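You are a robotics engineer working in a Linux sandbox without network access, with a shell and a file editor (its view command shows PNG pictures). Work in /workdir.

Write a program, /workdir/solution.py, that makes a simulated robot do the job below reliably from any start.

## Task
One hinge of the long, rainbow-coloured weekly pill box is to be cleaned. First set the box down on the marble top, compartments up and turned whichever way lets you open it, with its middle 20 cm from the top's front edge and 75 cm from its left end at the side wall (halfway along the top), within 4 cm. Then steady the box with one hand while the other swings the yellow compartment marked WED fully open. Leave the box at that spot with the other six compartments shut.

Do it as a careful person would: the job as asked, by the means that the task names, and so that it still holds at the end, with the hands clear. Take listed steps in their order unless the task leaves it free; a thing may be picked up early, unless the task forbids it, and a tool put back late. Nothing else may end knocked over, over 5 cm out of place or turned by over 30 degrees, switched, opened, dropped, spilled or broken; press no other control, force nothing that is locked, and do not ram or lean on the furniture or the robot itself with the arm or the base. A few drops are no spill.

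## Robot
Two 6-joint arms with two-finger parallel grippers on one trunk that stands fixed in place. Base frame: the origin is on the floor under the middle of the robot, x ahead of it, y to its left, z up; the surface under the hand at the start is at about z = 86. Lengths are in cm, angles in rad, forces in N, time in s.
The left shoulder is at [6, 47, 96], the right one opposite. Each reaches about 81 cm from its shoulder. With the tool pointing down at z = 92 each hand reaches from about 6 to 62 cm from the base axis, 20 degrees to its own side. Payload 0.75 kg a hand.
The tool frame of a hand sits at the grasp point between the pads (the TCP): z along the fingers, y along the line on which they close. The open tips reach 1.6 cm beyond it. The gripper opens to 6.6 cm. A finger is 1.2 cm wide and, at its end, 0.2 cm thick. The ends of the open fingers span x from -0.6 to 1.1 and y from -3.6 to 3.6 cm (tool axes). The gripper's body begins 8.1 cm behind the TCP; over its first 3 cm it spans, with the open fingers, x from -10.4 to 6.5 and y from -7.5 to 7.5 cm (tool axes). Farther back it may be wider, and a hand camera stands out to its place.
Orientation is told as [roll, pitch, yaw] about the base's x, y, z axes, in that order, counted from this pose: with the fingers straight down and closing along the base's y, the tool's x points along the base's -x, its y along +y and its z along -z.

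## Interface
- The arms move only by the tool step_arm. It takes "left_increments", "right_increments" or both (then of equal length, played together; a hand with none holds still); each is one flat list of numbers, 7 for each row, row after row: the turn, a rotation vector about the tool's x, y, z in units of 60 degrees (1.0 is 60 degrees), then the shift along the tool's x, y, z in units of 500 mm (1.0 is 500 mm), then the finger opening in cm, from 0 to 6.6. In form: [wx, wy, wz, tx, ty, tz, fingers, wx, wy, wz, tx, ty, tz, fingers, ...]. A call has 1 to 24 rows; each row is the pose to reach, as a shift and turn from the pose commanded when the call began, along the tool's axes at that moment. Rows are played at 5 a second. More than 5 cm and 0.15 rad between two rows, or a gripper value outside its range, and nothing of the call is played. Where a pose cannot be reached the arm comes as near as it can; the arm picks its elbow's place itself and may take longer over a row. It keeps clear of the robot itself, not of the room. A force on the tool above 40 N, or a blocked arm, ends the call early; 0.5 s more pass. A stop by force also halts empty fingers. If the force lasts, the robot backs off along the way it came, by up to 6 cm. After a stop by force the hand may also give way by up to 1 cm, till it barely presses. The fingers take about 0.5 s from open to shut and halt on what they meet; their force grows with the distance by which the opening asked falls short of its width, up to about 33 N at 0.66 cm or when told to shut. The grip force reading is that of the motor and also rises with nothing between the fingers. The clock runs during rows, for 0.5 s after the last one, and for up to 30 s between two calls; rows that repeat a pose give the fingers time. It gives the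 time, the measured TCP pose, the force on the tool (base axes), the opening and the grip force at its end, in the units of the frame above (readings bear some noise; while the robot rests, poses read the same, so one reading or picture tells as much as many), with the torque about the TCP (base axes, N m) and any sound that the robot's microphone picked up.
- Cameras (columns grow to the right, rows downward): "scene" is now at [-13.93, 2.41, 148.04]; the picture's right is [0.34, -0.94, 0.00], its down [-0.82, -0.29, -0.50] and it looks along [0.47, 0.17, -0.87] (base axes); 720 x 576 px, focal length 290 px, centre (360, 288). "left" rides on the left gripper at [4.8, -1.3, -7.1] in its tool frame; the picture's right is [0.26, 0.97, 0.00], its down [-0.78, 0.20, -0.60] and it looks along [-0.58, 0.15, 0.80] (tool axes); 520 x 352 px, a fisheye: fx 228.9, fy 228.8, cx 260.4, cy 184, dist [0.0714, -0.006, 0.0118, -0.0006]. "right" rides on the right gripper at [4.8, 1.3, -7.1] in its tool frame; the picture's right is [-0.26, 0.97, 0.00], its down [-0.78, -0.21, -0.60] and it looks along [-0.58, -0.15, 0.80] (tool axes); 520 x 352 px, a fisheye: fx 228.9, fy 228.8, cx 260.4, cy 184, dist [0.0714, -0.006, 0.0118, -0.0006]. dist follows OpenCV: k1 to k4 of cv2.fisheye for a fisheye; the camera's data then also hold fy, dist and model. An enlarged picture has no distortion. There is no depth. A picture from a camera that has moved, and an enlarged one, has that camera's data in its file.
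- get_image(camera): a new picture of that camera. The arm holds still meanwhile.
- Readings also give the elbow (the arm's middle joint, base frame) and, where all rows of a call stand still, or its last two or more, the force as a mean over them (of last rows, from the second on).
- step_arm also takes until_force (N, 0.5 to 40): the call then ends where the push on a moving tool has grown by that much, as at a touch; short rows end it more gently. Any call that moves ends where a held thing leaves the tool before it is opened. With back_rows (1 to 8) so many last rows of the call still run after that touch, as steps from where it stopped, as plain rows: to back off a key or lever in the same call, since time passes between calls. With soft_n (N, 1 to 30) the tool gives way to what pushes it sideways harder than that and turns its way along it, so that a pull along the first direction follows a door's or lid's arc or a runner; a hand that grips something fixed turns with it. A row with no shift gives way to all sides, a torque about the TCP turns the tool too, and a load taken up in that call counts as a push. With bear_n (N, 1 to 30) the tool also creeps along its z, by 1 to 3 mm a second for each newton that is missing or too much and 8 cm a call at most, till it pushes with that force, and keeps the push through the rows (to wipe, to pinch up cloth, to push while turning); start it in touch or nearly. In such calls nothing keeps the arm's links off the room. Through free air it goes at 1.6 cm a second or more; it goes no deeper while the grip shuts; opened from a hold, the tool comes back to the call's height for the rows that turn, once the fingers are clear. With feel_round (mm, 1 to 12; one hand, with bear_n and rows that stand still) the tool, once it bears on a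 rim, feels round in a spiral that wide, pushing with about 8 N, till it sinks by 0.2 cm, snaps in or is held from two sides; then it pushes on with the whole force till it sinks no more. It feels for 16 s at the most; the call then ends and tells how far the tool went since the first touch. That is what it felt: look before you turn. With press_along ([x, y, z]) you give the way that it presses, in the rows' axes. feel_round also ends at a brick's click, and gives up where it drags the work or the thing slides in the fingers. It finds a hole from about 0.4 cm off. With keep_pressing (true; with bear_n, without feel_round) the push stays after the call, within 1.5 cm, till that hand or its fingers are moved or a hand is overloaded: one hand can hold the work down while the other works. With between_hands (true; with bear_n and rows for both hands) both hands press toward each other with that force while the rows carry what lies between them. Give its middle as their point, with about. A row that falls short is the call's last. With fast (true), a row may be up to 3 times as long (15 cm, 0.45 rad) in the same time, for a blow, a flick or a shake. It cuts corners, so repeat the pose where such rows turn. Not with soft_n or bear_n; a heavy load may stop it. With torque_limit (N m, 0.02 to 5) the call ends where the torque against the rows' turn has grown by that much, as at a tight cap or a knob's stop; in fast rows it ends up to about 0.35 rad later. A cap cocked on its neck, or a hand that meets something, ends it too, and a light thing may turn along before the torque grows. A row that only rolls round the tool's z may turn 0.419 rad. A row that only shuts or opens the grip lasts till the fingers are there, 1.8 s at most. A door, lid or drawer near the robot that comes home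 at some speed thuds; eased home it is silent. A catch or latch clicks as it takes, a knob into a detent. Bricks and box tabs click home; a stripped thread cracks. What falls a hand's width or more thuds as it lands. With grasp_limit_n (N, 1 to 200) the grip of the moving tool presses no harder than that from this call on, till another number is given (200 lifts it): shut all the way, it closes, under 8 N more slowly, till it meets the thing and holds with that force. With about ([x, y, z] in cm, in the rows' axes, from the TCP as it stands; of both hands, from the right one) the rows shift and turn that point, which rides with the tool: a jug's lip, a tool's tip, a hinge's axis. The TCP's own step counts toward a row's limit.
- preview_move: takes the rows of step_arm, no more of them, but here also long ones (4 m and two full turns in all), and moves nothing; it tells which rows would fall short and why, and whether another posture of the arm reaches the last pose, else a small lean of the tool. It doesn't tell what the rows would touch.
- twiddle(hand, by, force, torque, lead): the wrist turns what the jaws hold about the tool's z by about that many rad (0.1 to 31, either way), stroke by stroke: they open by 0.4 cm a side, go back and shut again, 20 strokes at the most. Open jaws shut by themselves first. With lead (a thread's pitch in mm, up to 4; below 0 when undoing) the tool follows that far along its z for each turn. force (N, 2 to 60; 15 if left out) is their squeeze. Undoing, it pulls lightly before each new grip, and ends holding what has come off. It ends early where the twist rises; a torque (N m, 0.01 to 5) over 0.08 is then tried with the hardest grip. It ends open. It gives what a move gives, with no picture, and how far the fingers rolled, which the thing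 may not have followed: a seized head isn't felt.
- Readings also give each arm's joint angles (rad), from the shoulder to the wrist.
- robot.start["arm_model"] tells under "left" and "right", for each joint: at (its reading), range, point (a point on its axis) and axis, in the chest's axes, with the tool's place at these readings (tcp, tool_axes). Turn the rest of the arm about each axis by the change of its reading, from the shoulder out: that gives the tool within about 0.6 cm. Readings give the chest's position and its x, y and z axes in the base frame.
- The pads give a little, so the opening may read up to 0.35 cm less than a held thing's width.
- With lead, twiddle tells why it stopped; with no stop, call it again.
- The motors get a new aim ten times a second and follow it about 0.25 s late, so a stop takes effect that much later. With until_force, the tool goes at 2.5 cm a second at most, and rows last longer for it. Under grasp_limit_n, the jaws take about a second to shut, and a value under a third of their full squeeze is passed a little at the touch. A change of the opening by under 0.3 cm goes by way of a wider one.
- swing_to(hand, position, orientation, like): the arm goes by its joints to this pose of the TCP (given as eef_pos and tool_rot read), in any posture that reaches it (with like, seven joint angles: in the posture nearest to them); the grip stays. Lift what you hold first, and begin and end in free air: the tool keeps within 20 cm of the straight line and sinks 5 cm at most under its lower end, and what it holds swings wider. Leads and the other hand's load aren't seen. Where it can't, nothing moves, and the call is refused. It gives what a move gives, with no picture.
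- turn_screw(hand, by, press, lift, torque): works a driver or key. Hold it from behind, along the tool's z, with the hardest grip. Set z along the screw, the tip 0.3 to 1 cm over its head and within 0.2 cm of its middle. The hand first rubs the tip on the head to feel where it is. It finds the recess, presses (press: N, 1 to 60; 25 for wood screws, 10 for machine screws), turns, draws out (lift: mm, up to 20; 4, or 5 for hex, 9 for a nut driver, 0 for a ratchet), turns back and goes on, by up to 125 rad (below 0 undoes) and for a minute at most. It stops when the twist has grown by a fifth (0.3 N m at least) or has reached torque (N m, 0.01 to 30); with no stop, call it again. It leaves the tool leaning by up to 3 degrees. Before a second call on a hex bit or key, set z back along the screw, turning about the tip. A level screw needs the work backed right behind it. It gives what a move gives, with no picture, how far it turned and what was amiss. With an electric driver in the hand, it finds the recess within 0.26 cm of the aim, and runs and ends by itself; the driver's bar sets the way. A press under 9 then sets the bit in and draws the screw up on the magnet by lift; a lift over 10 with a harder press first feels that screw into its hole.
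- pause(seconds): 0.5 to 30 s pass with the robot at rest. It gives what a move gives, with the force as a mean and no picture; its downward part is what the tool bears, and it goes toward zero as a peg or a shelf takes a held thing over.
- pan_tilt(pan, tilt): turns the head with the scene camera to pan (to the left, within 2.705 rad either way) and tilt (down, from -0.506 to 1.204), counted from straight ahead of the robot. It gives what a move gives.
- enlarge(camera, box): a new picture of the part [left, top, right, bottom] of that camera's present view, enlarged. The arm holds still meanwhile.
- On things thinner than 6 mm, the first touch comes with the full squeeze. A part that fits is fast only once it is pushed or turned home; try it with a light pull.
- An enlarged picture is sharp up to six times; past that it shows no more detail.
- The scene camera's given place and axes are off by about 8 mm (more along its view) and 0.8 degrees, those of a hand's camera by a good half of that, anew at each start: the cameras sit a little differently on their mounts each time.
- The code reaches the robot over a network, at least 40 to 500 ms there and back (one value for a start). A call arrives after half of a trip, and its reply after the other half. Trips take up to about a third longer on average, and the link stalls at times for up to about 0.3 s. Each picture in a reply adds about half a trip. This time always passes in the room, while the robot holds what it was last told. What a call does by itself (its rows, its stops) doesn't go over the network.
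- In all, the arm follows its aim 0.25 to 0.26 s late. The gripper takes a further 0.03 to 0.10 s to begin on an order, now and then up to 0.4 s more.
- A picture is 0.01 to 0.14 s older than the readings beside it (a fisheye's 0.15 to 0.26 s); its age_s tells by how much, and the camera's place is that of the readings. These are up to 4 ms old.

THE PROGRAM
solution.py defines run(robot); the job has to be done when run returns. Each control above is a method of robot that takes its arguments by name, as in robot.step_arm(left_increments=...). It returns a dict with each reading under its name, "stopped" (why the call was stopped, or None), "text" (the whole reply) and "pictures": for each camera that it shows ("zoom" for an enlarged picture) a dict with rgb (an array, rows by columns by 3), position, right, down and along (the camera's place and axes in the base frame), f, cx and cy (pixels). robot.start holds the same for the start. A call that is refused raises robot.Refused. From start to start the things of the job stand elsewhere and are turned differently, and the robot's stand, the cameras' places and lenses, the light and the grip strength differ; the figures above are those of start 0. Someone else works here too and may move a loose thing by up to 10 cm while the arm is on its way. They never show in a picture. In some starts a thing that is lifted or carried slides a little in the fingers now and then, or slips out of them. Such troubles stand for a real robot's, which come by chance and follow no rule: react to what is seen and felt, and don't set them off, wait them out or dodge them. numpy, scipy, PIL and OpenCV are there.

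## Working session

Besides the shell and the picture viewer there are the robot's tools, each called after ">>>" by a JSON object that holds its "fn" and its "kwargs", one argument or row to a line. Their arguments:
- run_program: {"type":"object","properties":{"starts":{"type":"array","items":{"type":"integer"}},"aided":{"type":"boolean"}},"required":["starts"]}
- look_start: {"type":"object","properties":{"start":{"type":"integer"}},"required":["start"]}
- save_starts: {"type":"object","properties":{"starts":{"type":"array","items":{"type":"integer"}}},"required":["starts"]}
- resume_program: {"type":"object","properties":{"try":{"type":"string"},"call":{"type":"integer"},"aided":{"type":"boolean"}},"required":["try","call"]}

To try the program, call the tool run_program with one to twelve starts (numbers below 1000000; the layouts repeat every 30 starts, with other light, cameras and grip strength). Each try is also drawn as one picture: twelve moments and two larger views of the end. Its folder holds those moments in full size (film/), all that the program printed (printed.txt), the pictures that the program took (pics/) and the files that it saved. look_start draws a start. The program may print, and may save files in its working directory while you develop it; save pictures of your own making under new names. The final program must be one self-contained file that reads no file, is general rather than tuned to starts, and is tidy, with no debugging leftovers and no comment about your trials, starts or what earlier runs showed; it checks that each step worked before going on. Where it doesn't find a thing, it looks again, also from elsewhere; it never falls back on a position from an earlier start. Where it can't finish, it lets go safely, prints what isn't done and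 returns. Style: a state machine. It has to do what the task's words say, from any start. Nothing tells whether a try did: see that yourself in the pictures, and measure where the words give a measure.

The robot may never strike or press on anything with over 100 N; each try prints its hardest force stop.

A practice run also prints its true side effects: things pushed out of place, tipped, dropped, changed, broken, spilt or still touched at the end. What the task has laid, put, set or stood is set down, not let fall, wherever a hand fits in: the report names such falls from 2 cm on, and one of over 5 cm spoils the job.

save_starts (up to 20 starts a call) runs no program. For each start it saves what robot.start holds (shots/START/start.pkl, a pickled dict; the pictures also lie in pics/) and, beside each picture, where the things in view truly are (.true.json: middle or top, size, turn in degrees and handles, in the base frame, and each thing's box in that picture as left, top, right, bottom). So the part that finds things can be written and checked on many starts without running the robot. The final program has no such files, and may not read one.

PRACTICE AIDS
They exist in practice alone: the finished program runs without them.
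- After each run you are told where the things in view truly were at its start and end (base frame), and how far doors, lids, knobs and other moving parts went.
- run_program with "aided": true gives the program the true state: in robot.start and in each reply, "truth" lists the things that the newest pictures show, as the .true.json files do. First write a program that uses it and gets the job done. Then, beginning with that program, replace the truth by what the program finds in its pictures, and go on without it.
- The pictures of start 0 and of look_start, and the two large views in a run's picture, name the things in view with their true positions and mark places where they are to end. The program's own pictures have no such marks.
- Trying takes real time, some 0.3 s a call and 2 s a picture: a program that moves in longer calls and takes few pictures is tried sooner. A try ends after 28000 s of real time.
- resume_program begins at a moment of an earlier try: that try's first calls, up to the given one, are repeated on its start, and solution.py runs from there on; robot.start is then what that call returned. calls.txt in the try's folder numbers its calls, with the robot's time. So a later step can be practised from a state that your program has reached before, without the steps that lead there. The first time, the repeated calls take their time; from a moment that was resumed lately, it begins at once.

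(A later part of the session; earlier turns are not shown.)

```bash
cd /workdir/dev; cat mk.sh; wc -l *.py; cat a_base.py
```

```text
#!/bin/sh
cd /workdir/dev; cat a_base.py b_vision.py c_arm.py d_job.py z_dev.py "$@" > ../solution.py
  135 a_base.py
  275 b_vision.py
  219 c_arm.py
  173 c_arm_old.py
  377 d_job.py
   21 e1.py
   16 e2.py
   49 e3.py
   40 e4.py
    6 e5.py
    8 e6.py
   21 ehead.py
   10 hue.py
   93 lib0.py
    8 mont.py
    3 probe.py
   13 summ.py
   22 t1.py
   16 t10.py
   45 t2.py
   25 t3.py
   10 t4.py
   11 t5.py
    8 t6.py
   11 t7.py
   14 t8.py
   14 t9.py
  117 vis0.py
   47 z_dev.py
 1807 total
"""Set the weekly pill box down on its spot on the marble top and open WED.

Lengths are in cm, angles in rad.  The box frame has its origin under the
middle of the box, x towards SUN, y towards the hinges and z up.
"""
import collections
import enum
import itertools

import cv2
import numpy as np
from scipy.ndimage import map_coordinates
from scipy.spatial.transform import Rotation

UP = np.array([0.0, 0.0, 1.0])
TOOL_DOWN = np.diag([-1.0, 1.0, -1.0])

# The task.
TOP_Z = 86.0
TOP_LENGTH = 150.0
TOP_THICKNESS = 2.0
FROM_FRONT = 20.0
FROM_LEFT = 75.0
DAYS = ("MON", "TUE", "WED", "THU", "FRI", "SAT", "SUN")
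WED = 2
OTHER_DAYS = (0, 1, 3, 4, 5, 6)
NEAR_SPOT = 2.0
OPEN_FROM = np.radians(118)
SHUT_UP_TO = np.radians(9)

# The pill box.
PITCH = 2.6
LID_TOP = 2.4
HINGE = np.array([0.0, 2.1, 2.3])
LID = ((-1.2, 1.2), (-2.08, 2.08), (2.2, 2.4))
TAB = ((-0.69, 0.69), (-2.44, -1.9), (2.23, 2.37))
BOX = ((-9.2, 9.2), (-2.5, 2.1), (0.0, 2.4))
BOX_WIDTH = (3.9, 4.7)
# Per lid, MON to SUN: range of hue in degrees and least saturation.
COLOURS = ((345, 374, 0.5), (18, 40, 0.58), (42, 70, 0.55), (95, 150, 0.33),
           (175, 215, 0.33), (225, 262, 0.33), (270, 325, 0.3))
OTHER, DARK = -1, -2

# The gripper.
WIDE = 6.6
TIP_X = (-0.15, 0.83)
TIP_Z = 1.65

# The moves.
HOVER = 6.0
LIFT = 2.5
PARKS = ((27, 27, 106), (32, 36, 110), (24, 20, 110))
# The fingertip's way (y, z in the box frame): up the front wall, under the tab and round the hinge.
ARC = ((-1.9, 1.4), (-1.9, 2.7), (-1.6, 3.5), (-0.7, 4.4), (0.7, 4.9), (2.1, 5.0), (3.1, 4.9), (3.8, 4.8))


# ---------------------------------------------------------------- geometry

def turn(vector):
    return Rotation.from_rotvec(np.asarray(vector, float)).as_matrix()


def turn_vector(matrix):
    return Rotation.from_matrix(matrix).as_rotvec()


def heading(angle):
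    return np.array([np.cos(angle), np.sin(angle), 0.0])


def wrap(angle):
    return (angle + np.pi) % (2 * np.pi) - np.pi


def corners(ranges):
    return np.array(list(itertools.product(*ranges)), float)


class Pose:
    """A place p with axes R (as columns)."""

    def __init__(self, p, R):
        self.p = np.asarray(p, float)
        self.R = np.asarray(R, float)

    def __matmul__(self, other):
        return Pose(self(other.p), self.R @ other.R)

    def __call__(self, points):
        return np.asarray(points, float) @ self.R.T + self.p

    def inverse(self):
        return Pose(-self.p @ self.R, self.R.T)

    def shifted(self, by):
        return Pose(self.p + by, self.R)

    def raised(self, height):
        """This tool pose, drawn back along its fingers till it is that much higher."""
        return self.shifted(self.R[:, 2] * height / self.R[2, 2])

    @property
    def yaw(self):
        return np.arctan2(self.R[1, 0], self.R[0, 0])

    @property
    def lean(self):
        return np.arccos(np.clip(self.R[2, 2], -1, 1))


def nudge(x):
    """The pose given by a shift and a rotation vector."""
    return Pose(x[:3], turn(x[3:6]))


def lying(xy, yaw):
    """A level pose on the top."""
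    return Pose([xy[0], xy[1], TOP_Z], turn(UP * yaw))


def robust_fit(residuals, x, steps, scales, spreads, noise):
    """Gauss-Newton with Cauchy weights of shrinking scale.

    steps are the finite differences; spreads hold x near zero, weighed against
    residuals whose scatter is noise times the scale.
    """
    x = np.array(x, float)
    prior = 1 / np.asarray(spreads, float) ** 2
    for scale in scales:
        r = residuals(x)
        J = np.stack([(residuals(x + d) - r) / s for d, s in zip(np.diag(steps), steps)], 1)
        w = 1 / (1 + (r / scale) ** 2) / (noise * scale) ** 2
        x -= np.linalg.solve(J.T @ (J * w[:, None]) + np.diag(prior), J.T @ (w * r) + prior * x)
    return x
```

```bash
cd /workdir/dev; cat b_vision.py
```

```text
# ------------------------------------------------------------------ vision

class View:
    """A picture with the model of its camera."""

    def __init__(self, picture):
        self.rgb = picture["rgb"]
        u, _, vt = np.linalg.svd(np.c_[picture["right"], picture["down"], picture["along"]])
        self.pose = Pose(picture["position"], u @ vt)
        self.f = picture["f"]
        self.centre = np.array([picture["cx"], picture["cy"]]) - 0.5
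        self.dist = picture.get("dist") if picture.get("model") == "fisheye" else None
        self._labels = None

    def pixels(self, points):
        d = (np.asarray(points, float) - self.pose.p) @ self.pose.R
        if self.dist is None:
            return self.centre + self.f * d[..., :2] / np.maximum(d[..., 2:], 0.01)
        r = np.hypot(d[..., 0], d[..., 1]) + 1e-9
        a = np.arctan2(r, d[..., 2])
        a = a * np.polyval([*self.dist[::-1], 1.0], a * a)
        return self.centre + d[..., :2] * (self.f * a / r)[..., None]

    def sample(self, image, points, outside):
        """The values of an image of this view at a grid of points."""
        uv = self.pixels(points).astype(np.float32)
        return cv2.remap(image, uv[..., 0], uv[..., 1], cv2.INTER_NEAREST, borderValue=outside)

    def depth(self, point):
        return (point - self.pose.p) @ self.pose.R[:, 2]

    def window(self, points, margin):
        """The part of the picture round these points, for enlarge."""
        uv = self.pixels(points)
        size = self.rgb.shape[1::-1]
        low = np.clip(uv.min(0) - margin, 0, np.subtract(size, 40))
        high = np.clip(uv.max(0) + margin, low + 40, size)
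        return [int(v) for v in (*low, *high)]

    @property
    def labels(self):
        """For each pixel the lid whose colour it has, DARK (the robot) or OTHER."""
        if self._labels is None:
            smooth = cv2.GaussianBlur(self.rgb, (0, 0), 0.7).astype(np.float32) / 255
            hue, sat, val = cv2.split(cv2.cvtColor(smooth, cv2.COLOR_RGB2HSV))
            labels = np.full(hue.shape, OTHER, np.int8)
            labels[(val < 0.35) & (sat * val < 0.1)] = DARK
            for lid, (low, high, least) in enumerate(COLOURS):
                labels[((hue - low) % 360 < high - low) & (sat > least) & (sat * val > 0.12)] = lid
            self._labels = labels
        return self._labels


def find_edge(view, frame, across, along, slants, pattern, least):
    """The ends of the straight edge that best shows a pattern of brightness across it, or None.

    The edge runs along the frame's y; the pattern gives weights by distance along its x.
    """
    cell = 0.2
    shade = np.log(cv2.GaussianBlur(view.rgb.astype(np.float32).mean(2), (0, 0), 0.7) + 5)
    xs, ys = np.arange(*across, cell), np.linspace(*along, 40)
    best, ends = least, None
    for slant in np.radians(slants):
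        grid = frame(np.stack(np.broadcast_arrays(xs[:, None] + np.tan(slant) * (ys - ys.mean()), ys, 0), -1))
        plan = view.sample(shade, grid, np.nan)
        match = sum(weight * np.roll(plan, -round(gap / cell), 0) for gap, weight in pattern)
        score = np.sort(np.nan_to_num(match), 1)[10:-10, 5:-10].mean(1)
        if score.max() > best:
            best, ends = score.max(), grid[score.argmax() + 10, [0, -1]]
    note("edge", best=best, ends=ends)
    return ends


def top_edges(view):
    """Those of the marble top's front edge and two ends that the view shows."""
    step = ((-0.8, -1), (-0.4, -1), (0.4, 1), (0.8, 1))
    crease = ((-1.6, 1), (-0.2, -1), (0.2, -1), (1.6, 1))
    underside = Pose(UP * (TOP_Z - TOP_THICKNESS), np.eye(3))
    front = find_edge(view, underside, (12, 50), (-55, 45), np.arange(-15, 15, 0.2), step, 1.5)
    if front is None:
        return {}
    sideways = lying(front.mean(0), np.arctan2(*(front[1] - front[0])[1::-1]))
    slants = np.arange(-3, 3.1, 0.25)
    edges = {"front": front,
             "right": find_edge(view, sideways, (-105, -50), (-25, -3), slants, step, 1.0),
             "left": find_edge(view, sideways, (50, 105), (-22, -3), slants, crease, 0.22)}
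    return {name: ends for name, ends in edges.items() if ends is not None}


def fit_top(views):
    """The pose of the top's front left corner and the scene camera's error on its mount, or None."""
    seen = [(view, name, ends) for view in views for name, ends in top_edges(view).items()]
    means = {name: ends.mean(0) for _, name, ends in seen}
    if len(means) < 3:
        return None
    first = np.array([means["front"][0], means["left"][1]])
    lines = {"front": (0, 0), "left": (1, 0), "right": (1, -TOP_LENGTH)}

    def corner(x):
        return lying(first + x[6:8], x[8])

    def residuals(x):
        parts = []
        for view, name, ends in seen:
            eye = view.pose @ nudge(x)
            rays = eye(view.pose.inverse()(ends)) - eye.p
            points = eye.p + rays * (ends[:, 2:] - eye.p[2]) / rays[:, 2:]
            axis, place = lines[name]
            parts.append(corner(x).inverse()(points)[:, axis] - place)
        return np.concatenate(parts)

    x = robust_fit(residuals, np.zeros(9), [0.01] * 3 + [0.001] * 3 + [0.01, 0.01, 0.001],
                   (8, 4, 2, 1, 0.5, 0.5, 0.5), [0.6, 0.6, 1] + [0.012] * 3 + [50, 50, 1], 0.4)
    agreed = np.abs(residuals(x)).reshape(-1, 2).max(1) < 0.8
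    note("top", x=x, residuals=residuals(x))
    if len({name for (_, name, _), good in zip(seen, agreed) if good}) < 3:
        return None
    return corner(x), nudge(x)


def lid_x(lid):
    return (lid - 3) * PITCH


def search_box(view, middle, reach):
    """The flat box pose whose row of colours best matches the picture, or None."""
    cell = 0.3
    xs = np.arange(middle[0] - reach[0], middle[0] + reach[0], cell)
    ys = np.arange(middle[1] - reach[1], middle[1] + reach[1], cell)
    grid = np.stack(np.broadcast_arrays(xs[:, None], ys[None, :], TOP_Z + LID_TOP), -1)
    plan = view.sample(view.labels.astype(np.int16), grid, OTHER)
    border = int(9 / cell)
    maps = [np.pad(np.sqrt(cv2.GaussianBlur((plan == lid).astype(np.float32), (0, 0), 0.9 / cell)),
                   border) for lid in range(7)]
    best, box = 2.3, None
    for yaw in np.radians(np.arange(0, 360, 4)):
        score = 0
        for lid in range(7):
            i, j = np.round(lid_x(lid) * heading(yaw)[:2] / cell).astype(int) + border
            score = score + maps[lid][i:i + len(xs), j:j + len(ys)]
        i, j = np.unravel_index(score.argmax(), score.shape)
        if score[i, j] > best:
            best, box = score[i, j], lying((xs[i], ys[j]), yaw)
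    return box


def lid_solids(lid, angle=0.0):
    """The corners of a lid and of its tab in the box frame."""
    solids = np.array([corners(LID), corners(TAB)])
    if angle:
        solids = (solids - HINGE) @ turn([-angle, 0, 0]).T + HINGE
    return solids + [lid_x(lid), 0, 0]


def hull_distance(vertices, pixels):
    """Signed distance of pixels from the convex hull of vertices, negative inside."""
    a = vertices[cv2.convexHull(vertices.astype(np.float32), returnPoints=False)[:, 0]]
    edge = np.roll(a, -1, 0) - a
    normal = np.c_[edge[:, 1], -edge[:, 0]] / (np.linalg.norm(edge, axis=1)[:, None] + 1e-9)
    return (pixels @ normal.T - (a * normal).sum(1)).max(1)


def lid_distance(view, box, lid, pixels, angle=0.0):
    plate, tab = view.pixels(box(lid_solids(lid, angle)))
    return np.minimum(hull_distance(plate, pixels), hull_distance(tab, pixels))


def lid_outlines(view, box, lids):
    """Per lid: its outline's pixels, without lettering and hidden stretches, and pixels per cm."""
    hidden = np.pad(view.labels == DARK, 1, constant_values=True).astype(np.uint8)
    hidden = cv2.dilate(hidden, np.ones((7, 7), np.uint8))[1:-1, 1:-1] > 0
    outlines = {}
    for lid in lids:
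        depth = view.depth(box([lid_x(lid), 0, LID_TOP]))
        if depth < 2.5:
            continue
        per_cm = view.f / depth
        mask = cv2.morphologyEx((view.labels == lid).astype(np.uint8), cv2.MORPH_OPEN, np.ones((3, 3)))
        found = [contour[:, 0] for contour in cv2.findContours(mask, cv2.RETR_EXTERNAL, cv2.CHAIN_APPROX_NONE)[0]
                 if cv2.contourArea(contour) > 0.15 * per_cm ** 2
                 and lid_distance(view, box, lid, contour.mean(0))[0] < 2.0 * per_cm]
        if not found:
            continue
        uv = np.concatenate(found)
        uv = uv[(hull_distance(uv, uv) > -0.25 * per_cm) & ~hidden[uv[:, 1], uv[:, 0]]]
        uv = uv[::max(1, round(per_cm / 10))]
        if len(uv) > 15:
            outlines[lid] = uv.astype(float), per_cm
    return outlines


def fit_box(view, guess, lids=range(7)):
    """The box pose that lays the shut lids on their outlines in a pinhole view, or None."""
    outlines = lid_outlines(view, guess, lids)
    if len(outlines) < 3:
        return None
    pivot = guess([lid_x(np.mean(list(outlines))), 0, LID_TOP])

    def pose(x):
        R = turn(x[3:6])
        return Pose(pivot + x[:3] + R @ (guess.p - pivot), R @ guess.R)

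    def residuals(x):
        box = pose(x)
        eye = box.inverse()(view.pose.p)
        parts = []
        for lid, (uv, per_cm) in outlines.items():
            d = lid_distance(view, box, lid, uv)
            side = eye[0] - lid_x(lid)
            nearer = lid + int(np.sign(side))
            if abs(side) > PITCH / 2 and nearer in lids:
                d = np.maximum(d, -lid_distance(view, box, nearer, uv))
            parts.append((d + 0.8 + x[6]) / per_cm)
        return np.concatenate(parts)

    best, box = 0.55, None
    for widest in (0.5, 0.1, 1.5):
        x = robust_fit(residuals, np.zeros(7), [0.005] * 3 + [0.001] * 3 + [0.1],
                       np.maximum(0.03, widest * 0.8 ** np.arange(22)), [2, 2, 2, 0.15, 0.15, 0.2, 0.3], 1.5)
        share = np.mean(np.abs(residuals(x)) < 0.06)
        if share > best:
            best, box = share, pose(x)
        if best > 0.85:
            break
    note("fit", view=view, box=box or guess, outlines=outlines, share=best)
    return box


def lid_angle(view, box, lid):
    """The angle at which a lid best covers the pixels of its colour, or None if it does not show."""
    colour = (view.labels == lid).astype(np.uint8)
    for contour in cv2.findContours(colour, cv2.RETR_EXTERNAL, cv2.CHAIN_APPROX_SIMPLE)[0]:
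        cv2.fillPoly(colour, [contour], 1)
    weights = np.where(colour, 1.0, np.where(view.labels == DARK, 0.0, -0.5))
    angles = np.radians(np.arange(-4, 136, 1.5))
    scores = []
    for angle in angles:
        cover = np.zeros_like(colour)
        for solid in view.pixels(box(lid_solids(lid, angle))):
            hull = cv2.convexHull(np.clip(solid * 16, -1e5, 1e5).astype(np.int32))
            cv2.fillConvexPoly(cover, hull, 1, shift=4)
        scores.append(weights[cover > 0].sum())
    area = max(scores) * (view.depth(box([lid_x(lid), 0, LID_TOP])) / view.f) ** 2
    note("angle", lid=lid, area=area, angle=np.degrees(angles[np.argmax(scores)]))
    return angles[np.argmax(scores)] if area > 0.4 else None


def finger_outline():
    """Points on the edges of the open fingertips that outline them in the hand camera."""
    back = np.linspace(0.15, 3, 8)[:, None]
    across = np.linspace(*TIP_X, 7)[1:-1, None]
    one = np.r_[[TIP_X[0], WIDE / 2, TIP_Z] + back * [-0.36, 0.09, -1],
                [TIP_X[1], WIDE / 2 + 0.15, TIP_Z] + back * [0.21, 0.43, -1],
                [0, WIDE / 2, TIP_Z] + across * [1, 0, 0]]
    return np.r_[one, one * [1, -1, 1]]


def fit_fingers(view, tool):
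    """By how much the open fingers appear shifted in the tool frame, or None."""
    dark = (cv2.GaussianBlur(view.rgb, (0, 0), 1).max(2) < 115).astype(np.uint8)
    field = cv2.distanceTransform(1 - dark, cv2.DIST_L2, 5) - cv2.distanceTransform(dark, cv2.DIST_L2, 5)
    outline = finger_outline()

    def residuals(shift):
        uv = view.pixels(tool(outline + shift[..., None, :]))
        return map_coordinates(field, [uv[..., 1], uv[..., 0]], order=1, mode="nearest") * 10 / view.f

    shifts = corners([np.arange(-1.65, 1.66, 0.15)] * 3)
    shift = shifts[np.minimum(np.abs(residuals(shifts)), 0.25).sum(1).argmin()]
    shift = robust_fit(residuals, shift, [0.03] * 3, [0.1] * 3 + [0.05] * 3 + [0.03] * 5, [2] * 3, 1.0)
    share = np.mean(np.abs(residuals(shift)) < 0.07)
    note("fingers", shift=shift, share=share)
    return shift if share > 0.65 else None
```

```bash
cd /workdir/dev; cat c_arm.py; cat z_dev.py; cat summ.py
```

```text
# ------------------------------------------------------------------- robot

class Trouble(Exception):
    """A step did not work."""


def split_tilt(R):
    """A tool orientation as a level tilt vector and a turn about the vertical."""
    axis = np.cross(-UP, R[:, 2])
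    tilt = axis / (np.linalg.norm(axis) + 1e-12) * np.arccos(np.clip(-R[2, 2], -1, 1))
    level = turn(-tilt) @ R @ TOOL_DOWN
    return tilt, np.arctan2(level[1, 0], level[0, 0])


class Head:
    """The scene camera."""

    def __init__(self, robot):
        self.robot = robot
        self.mount_error = nudge(np.zeros(6))

    def _view(self, picture):
        view = View(picture)
        view.pose = view.pose @ self.mount_error
        return view

    def view(self, pan, tilt):
        self.robot.pan_tilt(pan=pan, tilt=tilt)
        return self._view(self.robot.get_image(camera="scene")["pictures"]["scene"])

    def enlarged(self, window):
        return self._view(self.robot.enlarge(camera="scene", box=window)["pictures"]["zoom"])


class Arm:
    """One arm with its gripper and hand camera."""

    def __init__(self, robot, side):
        self.robot, self.side = robot, side
        self._read(robot.start)
        self.aim = self.pose
        self.opening = WIDE
        model = robot.start["arm_model"][side]
        shoulder, elbow, wrist = (np.array(model["point"][i]) for i in (1, 3, 5))
        self.shoulder = shoulder + robot.start["chest position"]
        self.links = np.linalg.norm([elbow - shoulder, wrist - elbow, model["tcp"] - wrist], axis=1)
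        self.roll_limit = model["range"][6][1]
        self.lens = View(robot.start["pictures"][side])
        self.mount = self.pose.inverse() @ self.lens.pose
        self.mount_error = np.zeros(3)
        self.calibrated = False
        self.leads = np.array([[0.003, 0.008, 0.008, 0.008, 0.006, 0.008],
                               [-0.003, -0.036, -0.006, -0.008, -0.008, -0.008]])

    def _read(self, reply):
        angles = Rotation.from_euler("xyz", reply[self.side + "_tool_rot"])
        self.pose = Pose(reply[self.side + "_eef_pos"], angles.as_matrix() @ TOOL_DOWN)
        self.width = reply[self.side + "_gripper_width"]

    def joints(self, tool):
        """Waist, shoulder, elbow, forearm roll, wrist bend and wrist roll for a tool pose."""
        upper, fore, hand = self.links
        y, z = tool.R[:, 1], tool.R[:, 2]
        d = tool.p - hand * z - self.shoulder
        far = np.linalg.norm(d)
        waist, rise = np.arctan2(d[1], d[0]), np.arcsin(d[2] / far)
        first = rise + np.arccos(np.clip((upper ** 2 + far ** 2 - fore ** 2) / (2 * upper * far), -1, 1))
        second = rise - np.arccos(np.clip((fore ** 2 + far ** 2 - upper ** 2) / (2 * fore * far), -1, 1))
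        along, side, over = (turn(UP * waist) @ turn([0, -second, 0])).T
        forearm = np.arctan2(z @ side, -z @ over)
        axis = side * np.cos(forearm) + over * np.sin(forearm)
        return np.array([waist, -first, first - second, forearm, np.arccos(np.clip(z @ along, -1, 1)),
                         np.arctan2(y @ np.cross(z, axis), y @ axis)])

    def tool(self, joints):
        """The tool pose for these joint angles."""
        p, R = self.shoulder, np.eye(3)
        for angle, axis, link in zip(joints, (2, 1, 1, 0, 1, 0), (0, *self.links[:2], 0, self.links[2], 0)):
            R = R @ turn(angle * np.eye(3)[axis])
            p = p + link * R[:, 0]
        return Pose(p, R @ turn([0, np.pi / 2, 0]))

    def slack(self, tool):
        """The reach to spare at a tool pose, or less where the wrist nears a limit (1 for 0.05 rad)."""
        upper, fore, hand = self.links
        spare = upper + fore - np.linalg.norm(tool.p - hand * tool.R[:, 2] - self.shoulder)
        if spare < 0:
            return spare
        forearm, bend, roll = self.joints(tool)[3:]
        wrist = min(2.2 - abs(forearm), bend - 0.08, 2.1 - bend, self.roll_limit - 0.03 - abs(roll))
        return min(spare, wrist / 0.05)

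    def route(self, start, end, pace=1.0, load=None):
        """Tool poses on a straight way from start to end within the joints' ranges, or None.

        A load, given by its pose in the tool frame, goes straight instead and stays level.
        """
        pivot = nudge(np.zeros(6)) if load is None else load @ Pose(np.zeros(3), TOOL_DOWN)
        start, end = start @ pivot, end @ pivot
        (tilt0, yaw0), (tilt1, yaw1) = split_tilt(start.R), split_tilt(end.R)
        short = wrap(yaw1 - yaw0)
        for swing in (short, short - np.copysign(2 * np.pi, short)):
            count = max(np.linalg.norm(end.p - start.p) / 2.0,
                        (abs(swing) + np.linalg.norm(tilt1 - tilt0)) / 0.1)
            way = [Pose(start.p + s * (end.p - start.p),
                        turn(tilt0 + s * (tilt1 - tilt0)) @ turn(UP * (yaw0 + s * swing)) @ TOOL_DOWN)
                   @ pivot.inverse() for s in np.linspace(0, 1, int(count / pace) + 2)]
            rolls = [self.joints(tool)[5] for tool in way]
            if np.abs(np.diff(rolls)).max() < 1.5 and all(self.slack(tool) > 0.3 for tool in way[1:]):
                return way[1:]
        return None

    def play(self, aims, **options):
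        """Command these poses in turn."""
        even, last = [], self.aim
        for aim in aims:
            step = last.inverse() @ aim
            spin = turn_vector(step.R)
            count = int(max(np.linalg.norm(step.p) / 4.8, np.linalg.norm(spin) / 0.145)) + 1
            even += [last @ Pose(step.p * k / count, turn(spin * k / count)) for k in range(1, count + 1)]
            last = aim
        for first in range(0, len(even), 24):
            part = even[first:first + 24]
            rows = []
            for aim in part:
                step = self.aim.inverse() @ aim
                rows += [*turn_vector(step.R) / (np.pi / 3), *step.p / 50, self.opening]
            reply = self.robot.step_arm(**{self.side + "_increments": [float(v) for v in rows]}, **options)
            self._read(reply)
            self.aim = part[-1]
            note("play", arm=self, reply=reply)
            if reply["stopped"]:
                self.aim = self.pose
                raise Trouble(f"the {self.side} arm was stopped: {reply['stopped']}")

    def friction(self, tool):
        """The joints' friction at a tool pose, relative to that with the arm stretched."""
        return np.array([1, np.linalg.norm((tool.p - self.shoulder)[:2]) / 60, 1, 1, 1, 1])

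    def follow(self, way, learn):
        """Take the measured pose along these poses.

        Friction makes each joint trail its command, so the command leads it by
        what that joint last trailed by when it turned the same way.
        """
        last = self.joints(self.pose)
        lead = self.joints(self.aim) - last
        run, aims = np.zeros(6), []
        for tool in way:
            joints = self.joints(tool)
            step = joints - last
            moving = np.abs(step) > 0.001
            run = np.where(moving & (run * step < 0), step, run + step * moving)
            lead = np.where(moving, np.where(step > 0, *self.leads) * self.friction(tool), lead)
            if not aims:
                aims.append(self.tool(last + lead))
            aims.append(self.tool(joints + lead))
            last = joints
        self.play(aims + aims[-1:])
        trail = np.clip((self.joints(self.aim) - self.joints(self.pose)) / self.friction(self.pose), -0.06, 0.06)
        for leads, sign in zip(self.leads, (1, -1)):
            fresh = learn & (run * sign > 0.004)
            leads[fresh] += 0.7 * (trail - leads)[fresh]
        note("follow", err=self.pose.p - way[-1].p, leads=(self.leads * 1000).round().astype(int).tolist())

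    def move(self, tool, pace=1.0, load=None, learn=True):
        way = self.route(self.pose, tool, pace, load)
        if way is None:
            raise Trouble(f"the {self.side} arm has no way to {np.round(tool.p, 1)}")
        self.follow(way, learn)

    def settle(self, tool, within=0.35, pace=0.35):
        """Move to a pose and make up for what is then missing."""
        for _ in range(3):
            self.move(tool, pace)
            if np.linalg.norm(tool.p - self.pose.p) < within:
                break

    def park(self, place):
        """Open the fingers, draw them back from the work and go to a place on the arm's own side."""
        if self.opening < WIDE:
            self.grip(WIDE)
        back = self.pose.shifted(-HOVER * self.pose.R[:, 2])
        if self.pose.p[2] < TOP_Z + 12:
            way = self.route(self.pose, back, 0.5)
            if way:
                self.follow(way, True)
            else:
                self.play([back])
        rest = Pose(np.multiply(place, [1, np.sign(self.shoulder[1]), 1]), TOOL_DOWN)
        if np.linalg.norm(rest.p - self.pose.p) < 2:
            return
        if self.route(self.pose, rest):
            self.move(rest)
        else:
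            self._read(self.robot.swing_to(hand=self.side, position=rest.p.tolist(), orientation=[0, 0, 0],
                                           like=self.robot.start[self.side + "_joint angles"]))
            self.aim = self.pose

    def grip(self, opening, **options):
        self.opening = opening
        self.play([self.aim] * 3, **options)

    def view(self, points, margin):
        """An enlarged picture of these points; it also brings the measured pose up to date."""
        self.lens.pose = self.pose @ self.mount.shifted(-self.mount_error)
        reply = self.robot.enlarge(camera=self.side, box=self.lens.window(points, margin))
        view = View(reply["pictures"]["zoom"])
        self.pose = view.pose @ self.mount.inverse()
        view.pose = self.pose @ self.mount.shifted(-self.mount_error)
        return view

    def calibrate(self):
        """Learn from the open fingers where the hand camera truly sits, unless that is known."""
        if not self.calibrated:
            shift = fit_fingers(self.view(self.pose(finger_outline()), 20), self.pose)
            if shift is not None:
                self.mount_error, self.calibrated = shift, True


import pickle, builtins
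np.set_printoptions(precision=2, suppress=True, linewidth=200)
STATE={'n':0,'truth':None,'f':None}
def log(*a):
    if STATE['f'] is None: STATE['f']=open('log.txt','w')
    builtins.print(*a,file=STATE['f'],flush=True)
def print(*a):
    builtins.print(*a); log('PRINT',*a)
def eul(R): return np.degrees(Rotation.from_matrix(R).as_euler('xyz')).round(1)
def draw(view,box,outlines=None,ang={}):
    im=view.rgb.copy()
    for k in range(7):
        for c in view.pixels(box(lid_solids(k,ang.get(k,0)))):
            if np.abs(c).max()<1e4: cv2.polylines(im,[np.round(cv2.convexHull(c.astype(np.float32))*16).astype(np.int32)],True,(0,0,0),1,cv2.LINE_AA,4)
    for q,_ in (outlines or {}).values(): im[q[:,1].astype(int),q[:,0].astype(int)]=(0,255,255)
    return im
def tr():
    t=STATE['truth'] or []
    b=[x for x in t if x['name']=='pill box']; f=[x for x in t if x['name']=='flip']
    return (b[0]['centre'],b[0]['yaw'],b[0]['tilt']) if b else '',[x['now'] for x in f if abs(x['now'])>0.05] or ''
def note(kind,**k):
    n=STATE['n']
    if kind=='play':
        a,r=k['arm'],k['reply']; s=a.side
        extra={x:v for x,v in r.items() if not any(x.startswith(y) for y in('left','right','chest','head','time','text','truth','pictures','stopped'))}
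        log(f'  [{n}] play {s} t={r["time"]} p',a.pose.p,'F %.0f'%np.linalg.norm(r[s+'_force']),'w',a.width,r[s+'_finger_force'],'slack %.1f b %.2f'%(a.slack(a.pose),a.joints(a.pose)[4]),'dj %.2f'%(a.joints(a.pose)[4]-r[s+'_joint angles'][5]),r['stopped'] or '',extra or '')
    elif kind=='fit':
        log(f'  [{n}] fit',k['box'].p,eul(k['box'].R),'share %.2f'%k['share'],''.join(map(str,k['outlines'])),*tr())
        cv2.imwrite(f'fit_{n:03d}.jpg',draw(k['view'],k['box'],k['outlines'])[...,::-1])
    elif kind=='edge': log(f'  [{n}] edge %.2f'%k['best'],k['ends'] is not None)
    elif kind=='state': log('STATE',k['state'].name)
    else: log(f'  [{n}]',kind,*[f'{a}={np.round(b,2) if isinstance(b,(float,np.ndarray,tuple)) else b}' for a,b in k.items()])
class Spy:
    def __init__(s,robot):
        s.r=robot; s.start=robot.start; s.Refused=robot.Refused
        s.f=open('replies.pkl','wb'); pickle.dump(s.start,s.f); STATE['truth']=s.start.get('truth')
    def __getattr__(s,name):
        def f(**k):
            STATE['n']+=1; r=getattr(s.r,name)(**k)
            pickle.dump((name,k,r),s.f); s.f.flush()
            if r.get('truth'): STATE['truth']=r['truth']
            return r
        return f
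def run(robot):
    Job(Spy(robot)).run()
import sys,re,glob,numpy as np
for d in sorted(glob.glob(f'/workdir/runs/{sys.argv[1]}_start*'),key=lambda s:int(s.split('start')[-1])):
    t=open(d+'/log.txt').read(); L=t.split('\n')
    sh=[float(x) for x in re.findall(r'share (\d\.\d+)',t)]; F=[int(x) for x in re.findall(r' F (\d+)',t)]
    st=' '.join(x[:2] if x not in('SWING','SHUT') else x[:3] for x in re.findall(r'STATE (\w+)',t) if x not in('RETREAT','INSPECT','SURVEY'))
    fs=re.findall(r'fingers shift=\[(.*?)\] share=(\S+)',t); sl=[float(x) for x in re.findall(r'slack (\S+)',t)]
    sp=re.search(r'spot p=\[(.*?)\] yaw=(\S+)',t); ins=re.findall(r'inspect miss=(\S+) angles=\[(.*?)\]',t)
    g=[(np.array(a.split(),float),np.array(b.split(),float)) for a,b in re.findall(r'want=\[(.*?)\] tip=\[(.*?)\]',t)]
    cl=[float(x) for x in re.findall(r'clear=(\S+)',t)]
    print(d.split('_')[-1],st,'| minshare',sorted(sh)[:2],'Fmax',max(F),'minslack',min(sl),'fing',[b for a,b in fs],'spot',sp and sp.group(1).split()[:2],sp and sp.group(2),'last',ins and (ins[-1][0],ins[-1][1].split()[2]),
      'tipx %.2f'%max([abs(b[0]+2.6) for a,b in g if a[0]>-2]+[0]),'rise y',[b[1] for a,b in g if a[1]==2.7].__repr__().replace('np.float64',''),'clear',max(cl+[0]),'dj',max(abs(float(x)) for x in re.findall(r'dj (\S+)',t)))
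    for l in L:
        if l.startswith('PRINT') and 'lies on its spot' not in l: print('     ',l[:200])
```

```bash
cd /workdir/dev; cat d_job.py
```

```text
# ---------------------------------------------------------------- planning

def grasp(x, tilt, flip):
    """The tool pose in the box frame that takes the box across its width, leaning towards SUN by tilt."""
    R = turn([0, tilt, 0]) @ turn(UP * np.pi * flip) @ TOOL_DOWN
    lowest = min((R @ [edge, 0, TIP_Z])[2] for edge in TIP_X)
    return Pose([x, -0.15, 0.55 - lowest], R)


STEADYING = grasp(lid_x(5), np.radians(38), 1)
LOWER_TIP = np.array([np.mean(TIP_X), WIDE / 2, TIP_Z])


def hook(y, z, last_tilt):
    """The tool pose in the box frame that has the lower open fingertip at y, z in line with WED."""
    tilt = np.interp(y, (-2, 4), (np.radians(52), last_tilt))
    R = turn([tilt + np.pi, 0, 0])
    return Pose([lid_x(WED), y, z] - R @ LOWER_TIP, R)


def bearing(y, z):
    """The angle at which a lid points at y, z."""
    return np.arctan2(z - HINGE[2], HINGE[1] - y)


def ease(arm, tool):
    """The arm's slack for a tool pose and for hovering over it."""
    slack = arm.slack(tool)
    return slack if slack < 0 else min(slack, arm.slack(tool.raised(HOVER)) + 1.5)


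def opening_ease(holder, opener, box):
    """The slack that both arms have for opening WED, and the opener's best last tilt."""
    steadying = ease(holder, box @ STEADYING)
    return max((min(steadying, *(opener.slack(box @ hook(y, z, tilt)) for y, z in ((-6, 7), *ARC[::3], ARC[-1]))),
                tilt) for tilt in np.radians([52, 58, 64, 70]))


def best_lie(holder, opener, xy):
    """The box pose at xy that is easiest to open, also when it lies a little askew."""
    lies = [lying(xy, yaw) for yaw in np.radians(np.arange(-190, -85, 3))]
    eases = [opening_ease(holder, opener, box)[0] for box in lies]
    return lies[1 + np.argmax([min(eases[i:i + 3]) for i in range(len(lies) - 2)])]


def carrying_grasps(open_lids):
    """The grasps that stay clear of these lids, each with a cost."""
    grasps = []
    for x, tilt, flip in itertools.product(lid_x(np.arange(1, 6)), (0, 15, -15, 28, -28, 38, -38), (0, 1)):
        camera_below = (tilt > 0) == flip
        clear = all(abs(x - lid_x(lid)) > 5 and tilt * (x - lid_x(lid)) >= 0 for lid in open_lids)
        if clear and (abs(tilt) < 30 or camera_below):
            grasps.append((grasp(x, np.radians(tilt), flip), 0.3 * abs(x) + (tilt / 22) ** 2))
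    return grasps


Carry = collections.namedtuple("Carry", "cost arm grasp target")


def direct_carry(arms, grasps, box, target, least):
    """The best single carry from box to target with at least this ease, or None."""
    carries = []
    for arm, (tool, cost) in itertools.product(arms, grasps):
        slack = ease(arm, target @ tool)
        if slack > least and (slack := min(slack, ease(arm, box @ tool))) > least:
            carries.append(Carry(cost + 0.6 * max(6 - slack, 0), arm, tool, target))
    for carry in sorted(carries, key=lambda carry: carry.cost):
        start, end = ((pose @ carry.grasp).shifted(UP * LIFT) for pose in (box, target))
        if carry.arm.route(start, end, load=carry.grasp.inverse()):
            return carry
    return None


def next_carry(arms, grasps, box, spot):
    """The carry to the spot or, where one will not do, to a place on the way; or None."""
    relays = [lying(spot.p[:2] + shift, yaw) for shift in ((-2, 2), (-5, 7), (-7, 11))
              for yaw in np.radians(np.arange(0, 360, 30))]
    for least in (3.5, 2.5, 1.5):
        if carry := direct_carry(arms, grasps, box, spot, least):
            return carry
        options = []
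        for relay in relays:
            first = direct_carry(arms, grasps, box, relay, least)
            if second := first and direct_carry(arms, grasps, relay, spot, 4.5):
                options.append((first.cost + second.cost + 0.3 * abs(wrap(relay.yaw - box.yaw)), first))
        if options:
            return min(options, key=lambda option: option[0])[1]
    return None


# ----------------------------------------------------------- state machine

class State(enum.Enum):
    SURVEY = "find the spot on the marble top"
    INSPECT = "look at the box and choose the next step"
    PICK = "pick the box up"
    CARRY = "carry the box"
    SET_DOWN = "set the box down"
    STEADY = "steady the box"
    HOOK = "bring a fingertip before the WED lid"
    SWING = "swing the WED lid open"
    SHUT = "shut another lid"
    RETREAT = "let go and clear the hands"
    DONE = "done"


class Job:
    """Each state's method does its step, checks it and returns the next state, or raises Trouble."""

    MOST_VISITS = {State.SURVEY: 4, State.PICK: 10, State.STEADY: 6, State.SHUT: 6}
    MOST_TROUBLES = 14

    def __init__(self, robot):
        self.robot = robot
        self.head = Head(robot)
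        self.opener, self.holder = self.arms = Arm(robot, "left"), Arm(robot, "right")
        self.undone = ["the box is not on its spot", "WED is not fully open"]
        self.failed_looks = 0
        self.spot = None       # where the box is to lie
        self.box = None        # where the scene camera last saw it
        self.angles = None     # of its lids
        self.seen = None       # where the camera of the working hand last saw it
        self.plan = None       # the present carry
        self.held = None       # the box in the tool frame while it is carried
        self.target = None     # the end of the carry, as the carrying arm sees it
        self.last_tilt = None  # of the opener at the end of the swing
        self.arc = None        # the part of ARC that the fingertip is to follow

    def run(self):
        state, visits, troubles = State.RETREAT, collections.Counter(), 0
        while state is not State.DONE:
            visits[state] += 1
            if visits[state] > self.MOST_VISITS.get(state, np.inf) or troubles > self.MOST_TROUBLES:
                return self.give_up()
            note("state", state=state)
            try:
                state = getattr(self, state.name.lower())()
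            except (Trouble, self.robot.Refused) as trouble:
                print(f"Could not {state.value}: {trouble}")
                state, troubles = State.RETREAT, troubles + 1
        print("The box lies on its spot with WED fully open and the other lids shut.")

    def give_up(self):
        try:
            self.retreat()
        except (Trouble, self.robot.Refused) as trouble:
            print(f"Could not {State.RETREAT.value}: {trouble}")
        print("Not done: " + "; ".join(self.undone or ["the end could not be checked"]) + ".")

    # The states.

    def retreat(self):
        if self.held is not None:
            self.lower()
        for arm in self.arms:
            if arm.opening == WIDE and arm.pose.p[2] > TOP_Z + 12:
                arm.calibrate()
            arm.park(PARKS[self.failed_looks % len(PARKS)])
        return State.SURVEY if self.spot is None else State.INSPECT

    def survey(self):
        wider = 0.12 * self.failed_looks
        found = fit_top([self.head.view(pan, 0.8 - wider / 2) for pan in (0.35 + wider, -0.4 - wider, 0.0)])
        if found is None:
            self.failed_looks += 1
            raise Trouble("the top's front edge and ends were not found")
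        corner, self.head.mount_error = found
        self.spot = best_lie(self.holder, self.opener, corner([FROM_FRONT, -FROM_LEFT, 0]))
        note("spot", p=self.spot.p, yaw=np.degrees(self.spot.yaw), ease=opening_ease(self.holder, self.opener, self.spot))
        return State.INSPECT

    def inspect(self):
        self.box, self.angles = self.study()
        miss = np.linalg.norm((self.box.p - self.spot.p)[:2])
        strays = [lid for lid in OTHER_DAYS if self.angles[lid] > SHUT_UP_TO]
        is_open = self.angles[WED] > OPEN_FROM
        placed = miss < NEAR_SPOT + 0.7 * is_open
        self.undone = [f"{DAYS[lid]} is open" for lid in strays]
        self.undone += [] if placed else [f"the box is {miss:.1f} cm off its spot"]
        self.undone += [] if is_open else ["WED is not fully open"]
        slack, self.last_tilt = opening_ease(self.holder, self.opener, self.box)
        note("inspect", miss=miss, angles=np.degrees(self.angles), slack=slack, tilt=np.degrees(self.last_tilt))
        if not self.undone:
            return State.DONE
        if strays:
            return State.SHUT
        workable = slack > min(2.5, opening_ease(self.holder, self.opener, self.spot)[0] - 1)
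        return State.STEADY if placed and workable else State.PICK

    def pick(self):
        self.plan = next_carry(self.arms, carrying_grasps(self.open_lids()), self.box, self.spot)
        if self.plan is None:
            raise Trouble("no arm reaches the box")
        arm = self.plan.arm
        note("plan", arm=arm.side, cost=self.plan.cost, grasp=self.plan.grasp.p, z=self.plan.grasp.R[:, 2], to=self.plan.target.p, yaw=np.degrees(self.plan.target.yaw))
        self.take(arm, self.plan.grasp, 15)
        self.target = self.plan.target.shifted(self.seen.p - self.box.p)
        self.held = arm.pose.inverse() @ self.seen
        self.check_load()
        arm.move(arm.pose.shifted(UP * LIFT), 0.35)
        self.check_load()
        return State.CARRY

    def carry(self):
        arm = self.plan.arm
        for _ in range(3):
            box = arm.pose @ self.held
            swing = turn(UP * wrap(self.target.yaw - box.yaw))
            tool = Pose(self.target.p, swing @ box.R) @ self.held.inverse()
            tool.p[2] = arm.pose.p[2] + LIFT - self.clearance()
            arm.move(tool, 0.7, load=self.held)
            self.check_load()
            box = arm.pose @ self.held
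            if np.linalg.norm((box.p - self.target.p)[:2]) < 0.7 and abs(wrap(box.yaw - self.target.yaw)) < 0.06:
                break
        return State.SET_DOWN

    def set_down(self):
        self.lower()
        return State.RETREAT

    def steady(self):
        self.take(self.holder, STEADYING, 25)
        return State.HOOK

    def hook(self):
        arm = self.opener
        arm.move(self.box @ hook(-6, 7, self.last_tilt))
        self.find_again(arm)
        if not arm.calibrated:
            raise Trouble("the opening fingers were not made out in their camera")
        behind = sum(bearing(y, z) < self.angles[WED] - 0.35 for y, z in ARC)
        self.arc = ARC[max(behind - 1, 0):]
        y, z = self.arc[0]
        self.guide(y - 2.6, z + 1.6)
        for _ in range(4):
            tip, _ = self.guide(y - 1.4, z)
            if tip is not None and np.all(np.abs(tip - [lid_x(WED), y - 1.4, z]) < [0.3, 0.6, 0.35]):
                return State.SWING
        raise Trouble("the fingertip did not line up with the tab")

    def swing(self):
        for y, z in self.arc:
            for _ in range(3):
                tip, angle = self.guide(y, z, learn=z > LID_TOP)
                if tip is None or tip[2] > z - 0.3:
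                    break
            self.check_grip(self.holder)
            if tip is not None and angle is not None and angle < bearing(*tip[1:]) - 0.3:
                raise Trouble("the fingertip has lost the lid")
        for further in (0.25, 0.5):
            if angle is not None and angle < OPEN_FROM + 0.06:
                _, angle = self.guide(y + further, z - further / 2, learn=False)
        return State.RETREAT

    def shut(self):
        lid = next(lid for lid in self.open_lids() if lid != WED)
        tip = np.array([np.mean(TIP_X), 0, TIP_Z])
        sweep = ((6.5, 8.0), (6.5, 4.2), (-0.5, 4.2), (-1.2, 3.2), (-1.2, 2.0))
        options = []
        for arm, tilt, flip in itertools.product(self.arms, np.radians([0, 20, -20]), (0, 1)):
            if self.angles[WED] < SHUT_UP_TO or tilt * (lid - WED) >= 0:
                R = grasp(0, tilt, flip).R
                way = [Pose([lid_x(lid), y, z] - R @ tip, R) for y, z in sweep]
                options.append((min(5, *(arm.slack(self.box @ tool) for tool in way)) - abs(tilt), arm, way))
        _, arm, way = max(options, key=lambda option: option[0])
        arm.move(self.box @ way[2].raised(HOVER))
        self.find_again(arm)
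        arm.grip(0.3)
        for tool in way:
            arm.move(self.seen @ tool, 0.4, learn=tool is not way[-1])
        arm.move(arm.pose.raised(HOVER), 0.5)
        return State.RETREAT

    # What the states share.

    def open_lids(self):
        return [lid for lid, angle in enumerate(self.angles) if angle > SHUT_UP_TO]

    def shut_lids(self):
        return [lid for lid, angle in enumerate(self.angles) if angle <= SHUT_UP_TO]

    def study(self):
        """The box's pose and the angles of its lids, seen by the scene camera."""
        for pan, tilt in ((0.0, 0.85), (0.45, 0.95), (-0.45, 0.95)):
            wide = self.head.view(pan, tilt)
            box = search_box(wide, self.spot.p, (30, 60))
            if box is None:
                continue
            view = self.head.enlarged(wide.window(box(corners(BOX)), 22))
            if (box := fit_box(view, box, OTHER_DAYS)) is None:
                continue
            angles = [lid_angle(view, box, lid) for lid in range(7)]
            if None not in angles:
                return lying(box.p, box.yaw), np.array(angles)
        self.failed_looks += 1
        raise Trouble("the box with its seven lids was not found")

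    def find_again(self, arm):
        """See with a hand camera that the box still lies where the scene camera saw it."""
        arm.calibrate()
        view = arm.view(self.box(corners(BOX)), 35)
        guess = search_box(view, self.box.p, (14, 14))
        self.seen = guess and fit_box(view, guess, self.shut_lids())
        if self.seen is None:
            raise Trouble(f"the {self.side_camera(arm)} does not see the box")
        if np.linalg.norm(self.seen.p - self.box.p) > 4.5 or abs(wrap(self.seen.yaw - self.box.yaw)) > 0.22:
            raise Trouble("the box is no longer where it was")

    @staticmethod
    def side_camera(arm):
        return f"{arm.side} hand's camera"

    def take(self, arm, tool, force):
        """Close the fingers on the box at a grasp, steering them there by their camera."""
        arm.move((self.box @ tool).raised(HOVER))
        self.find_again(arm)
        above = tool.raised(3.3)
        for _ in range(3):
            arm.move(self.seen @ above, 0.4)
            self.find_again(arm)
            if np.all(np.abs((self.seen.inverse() @ arm.pose).p - above.p) < [0.9, 0.4, 0.9]):
                break
        else:
            raise Trouble("the fingers did not line up with the box")
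        arm.settle(self.seen @ tool)
        if np.linalg.norm(arm.pose.p - self.seen(tool.p)) > 0.9:
            raise Trouble("the fingers did not get round the box")
        arm.grip(0, grasp_limit_n=force)
        self.check_grip(arm)

    @staticmethod
    def check_grip(arm):
        if not BOX_WIDTH[0] < arm.width < BOX_WIDTH[1]:
            raise Trouble(f"the {arm.side} fingers stand {arm.width:.1f} cm apart and not on the box")

    def check_load(self):
        """See how the carried box sits in the fingers."""
        arm = self.plan.arm
        self.check_grip(arm)
        view = arm.view((arm.pose @ self.held)(corners(BOX)), 20)
        box = fit_box(view, arm.pose @ self.held, self.shut_lids())
        if box is not None:
            self.held = arm.pose.inverse() @ box
            note("held", p=(self.held @ self.plan.grasp).p, turn=np.degrees(turn_vector((self.held @ self.plan.grasp).R)), clear=self.clearance())
            if box.lean > 0.35:
                raise Trouble("the box has slid round in the fingers")

    def clearance(self):
        """How high the carried box is over the top where the fingers hold it."""
        return (self.plan.arm.pose @ self.held)([self.plan.grasp.p[0], 0, 0])[2] - self.target.p[2]

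    def lower(self):
        """Bring the carried box, if it is still in the fingers, down onto the top."""
        arm, drop = self.plan.arm, np.clip(self.clearance() + 0.3, 0, LIFT + 2)
        self.held = None
        if arm.width > 2:
            arm.move(arm.pose.shifted(-UP * drop), 0.25, learn=False)

    def guide(self, y, z, learn=True):
        """Take the opener's fingertip to y, z; where its camera then sees that tip, and WED's angle."""
        arm = self.opener
        arm.move(self.seen @ hook(y, z, self.last_tilt), 0.3, learn=learn)
        view = arm.view(self.seen(corners(((-9.2, 4.5), (-2.5, 4.5), (0, 5)))), 8)
        box = fit_box(view, self.seen, OTHER_DAYS)
        if box is None or np.linalg.norm(box.p - self.seen.p) > 1.5:
            return None, None
        self.seen = box
        tip, angle = (box.inverse() @ arm.pose)(LOWER_TIP), lid_angle(view, box, WED)
        note("guide", want=(y, z), tip=tip)
        return tip, angle


def run(robot):
    Job(robot).run()
```

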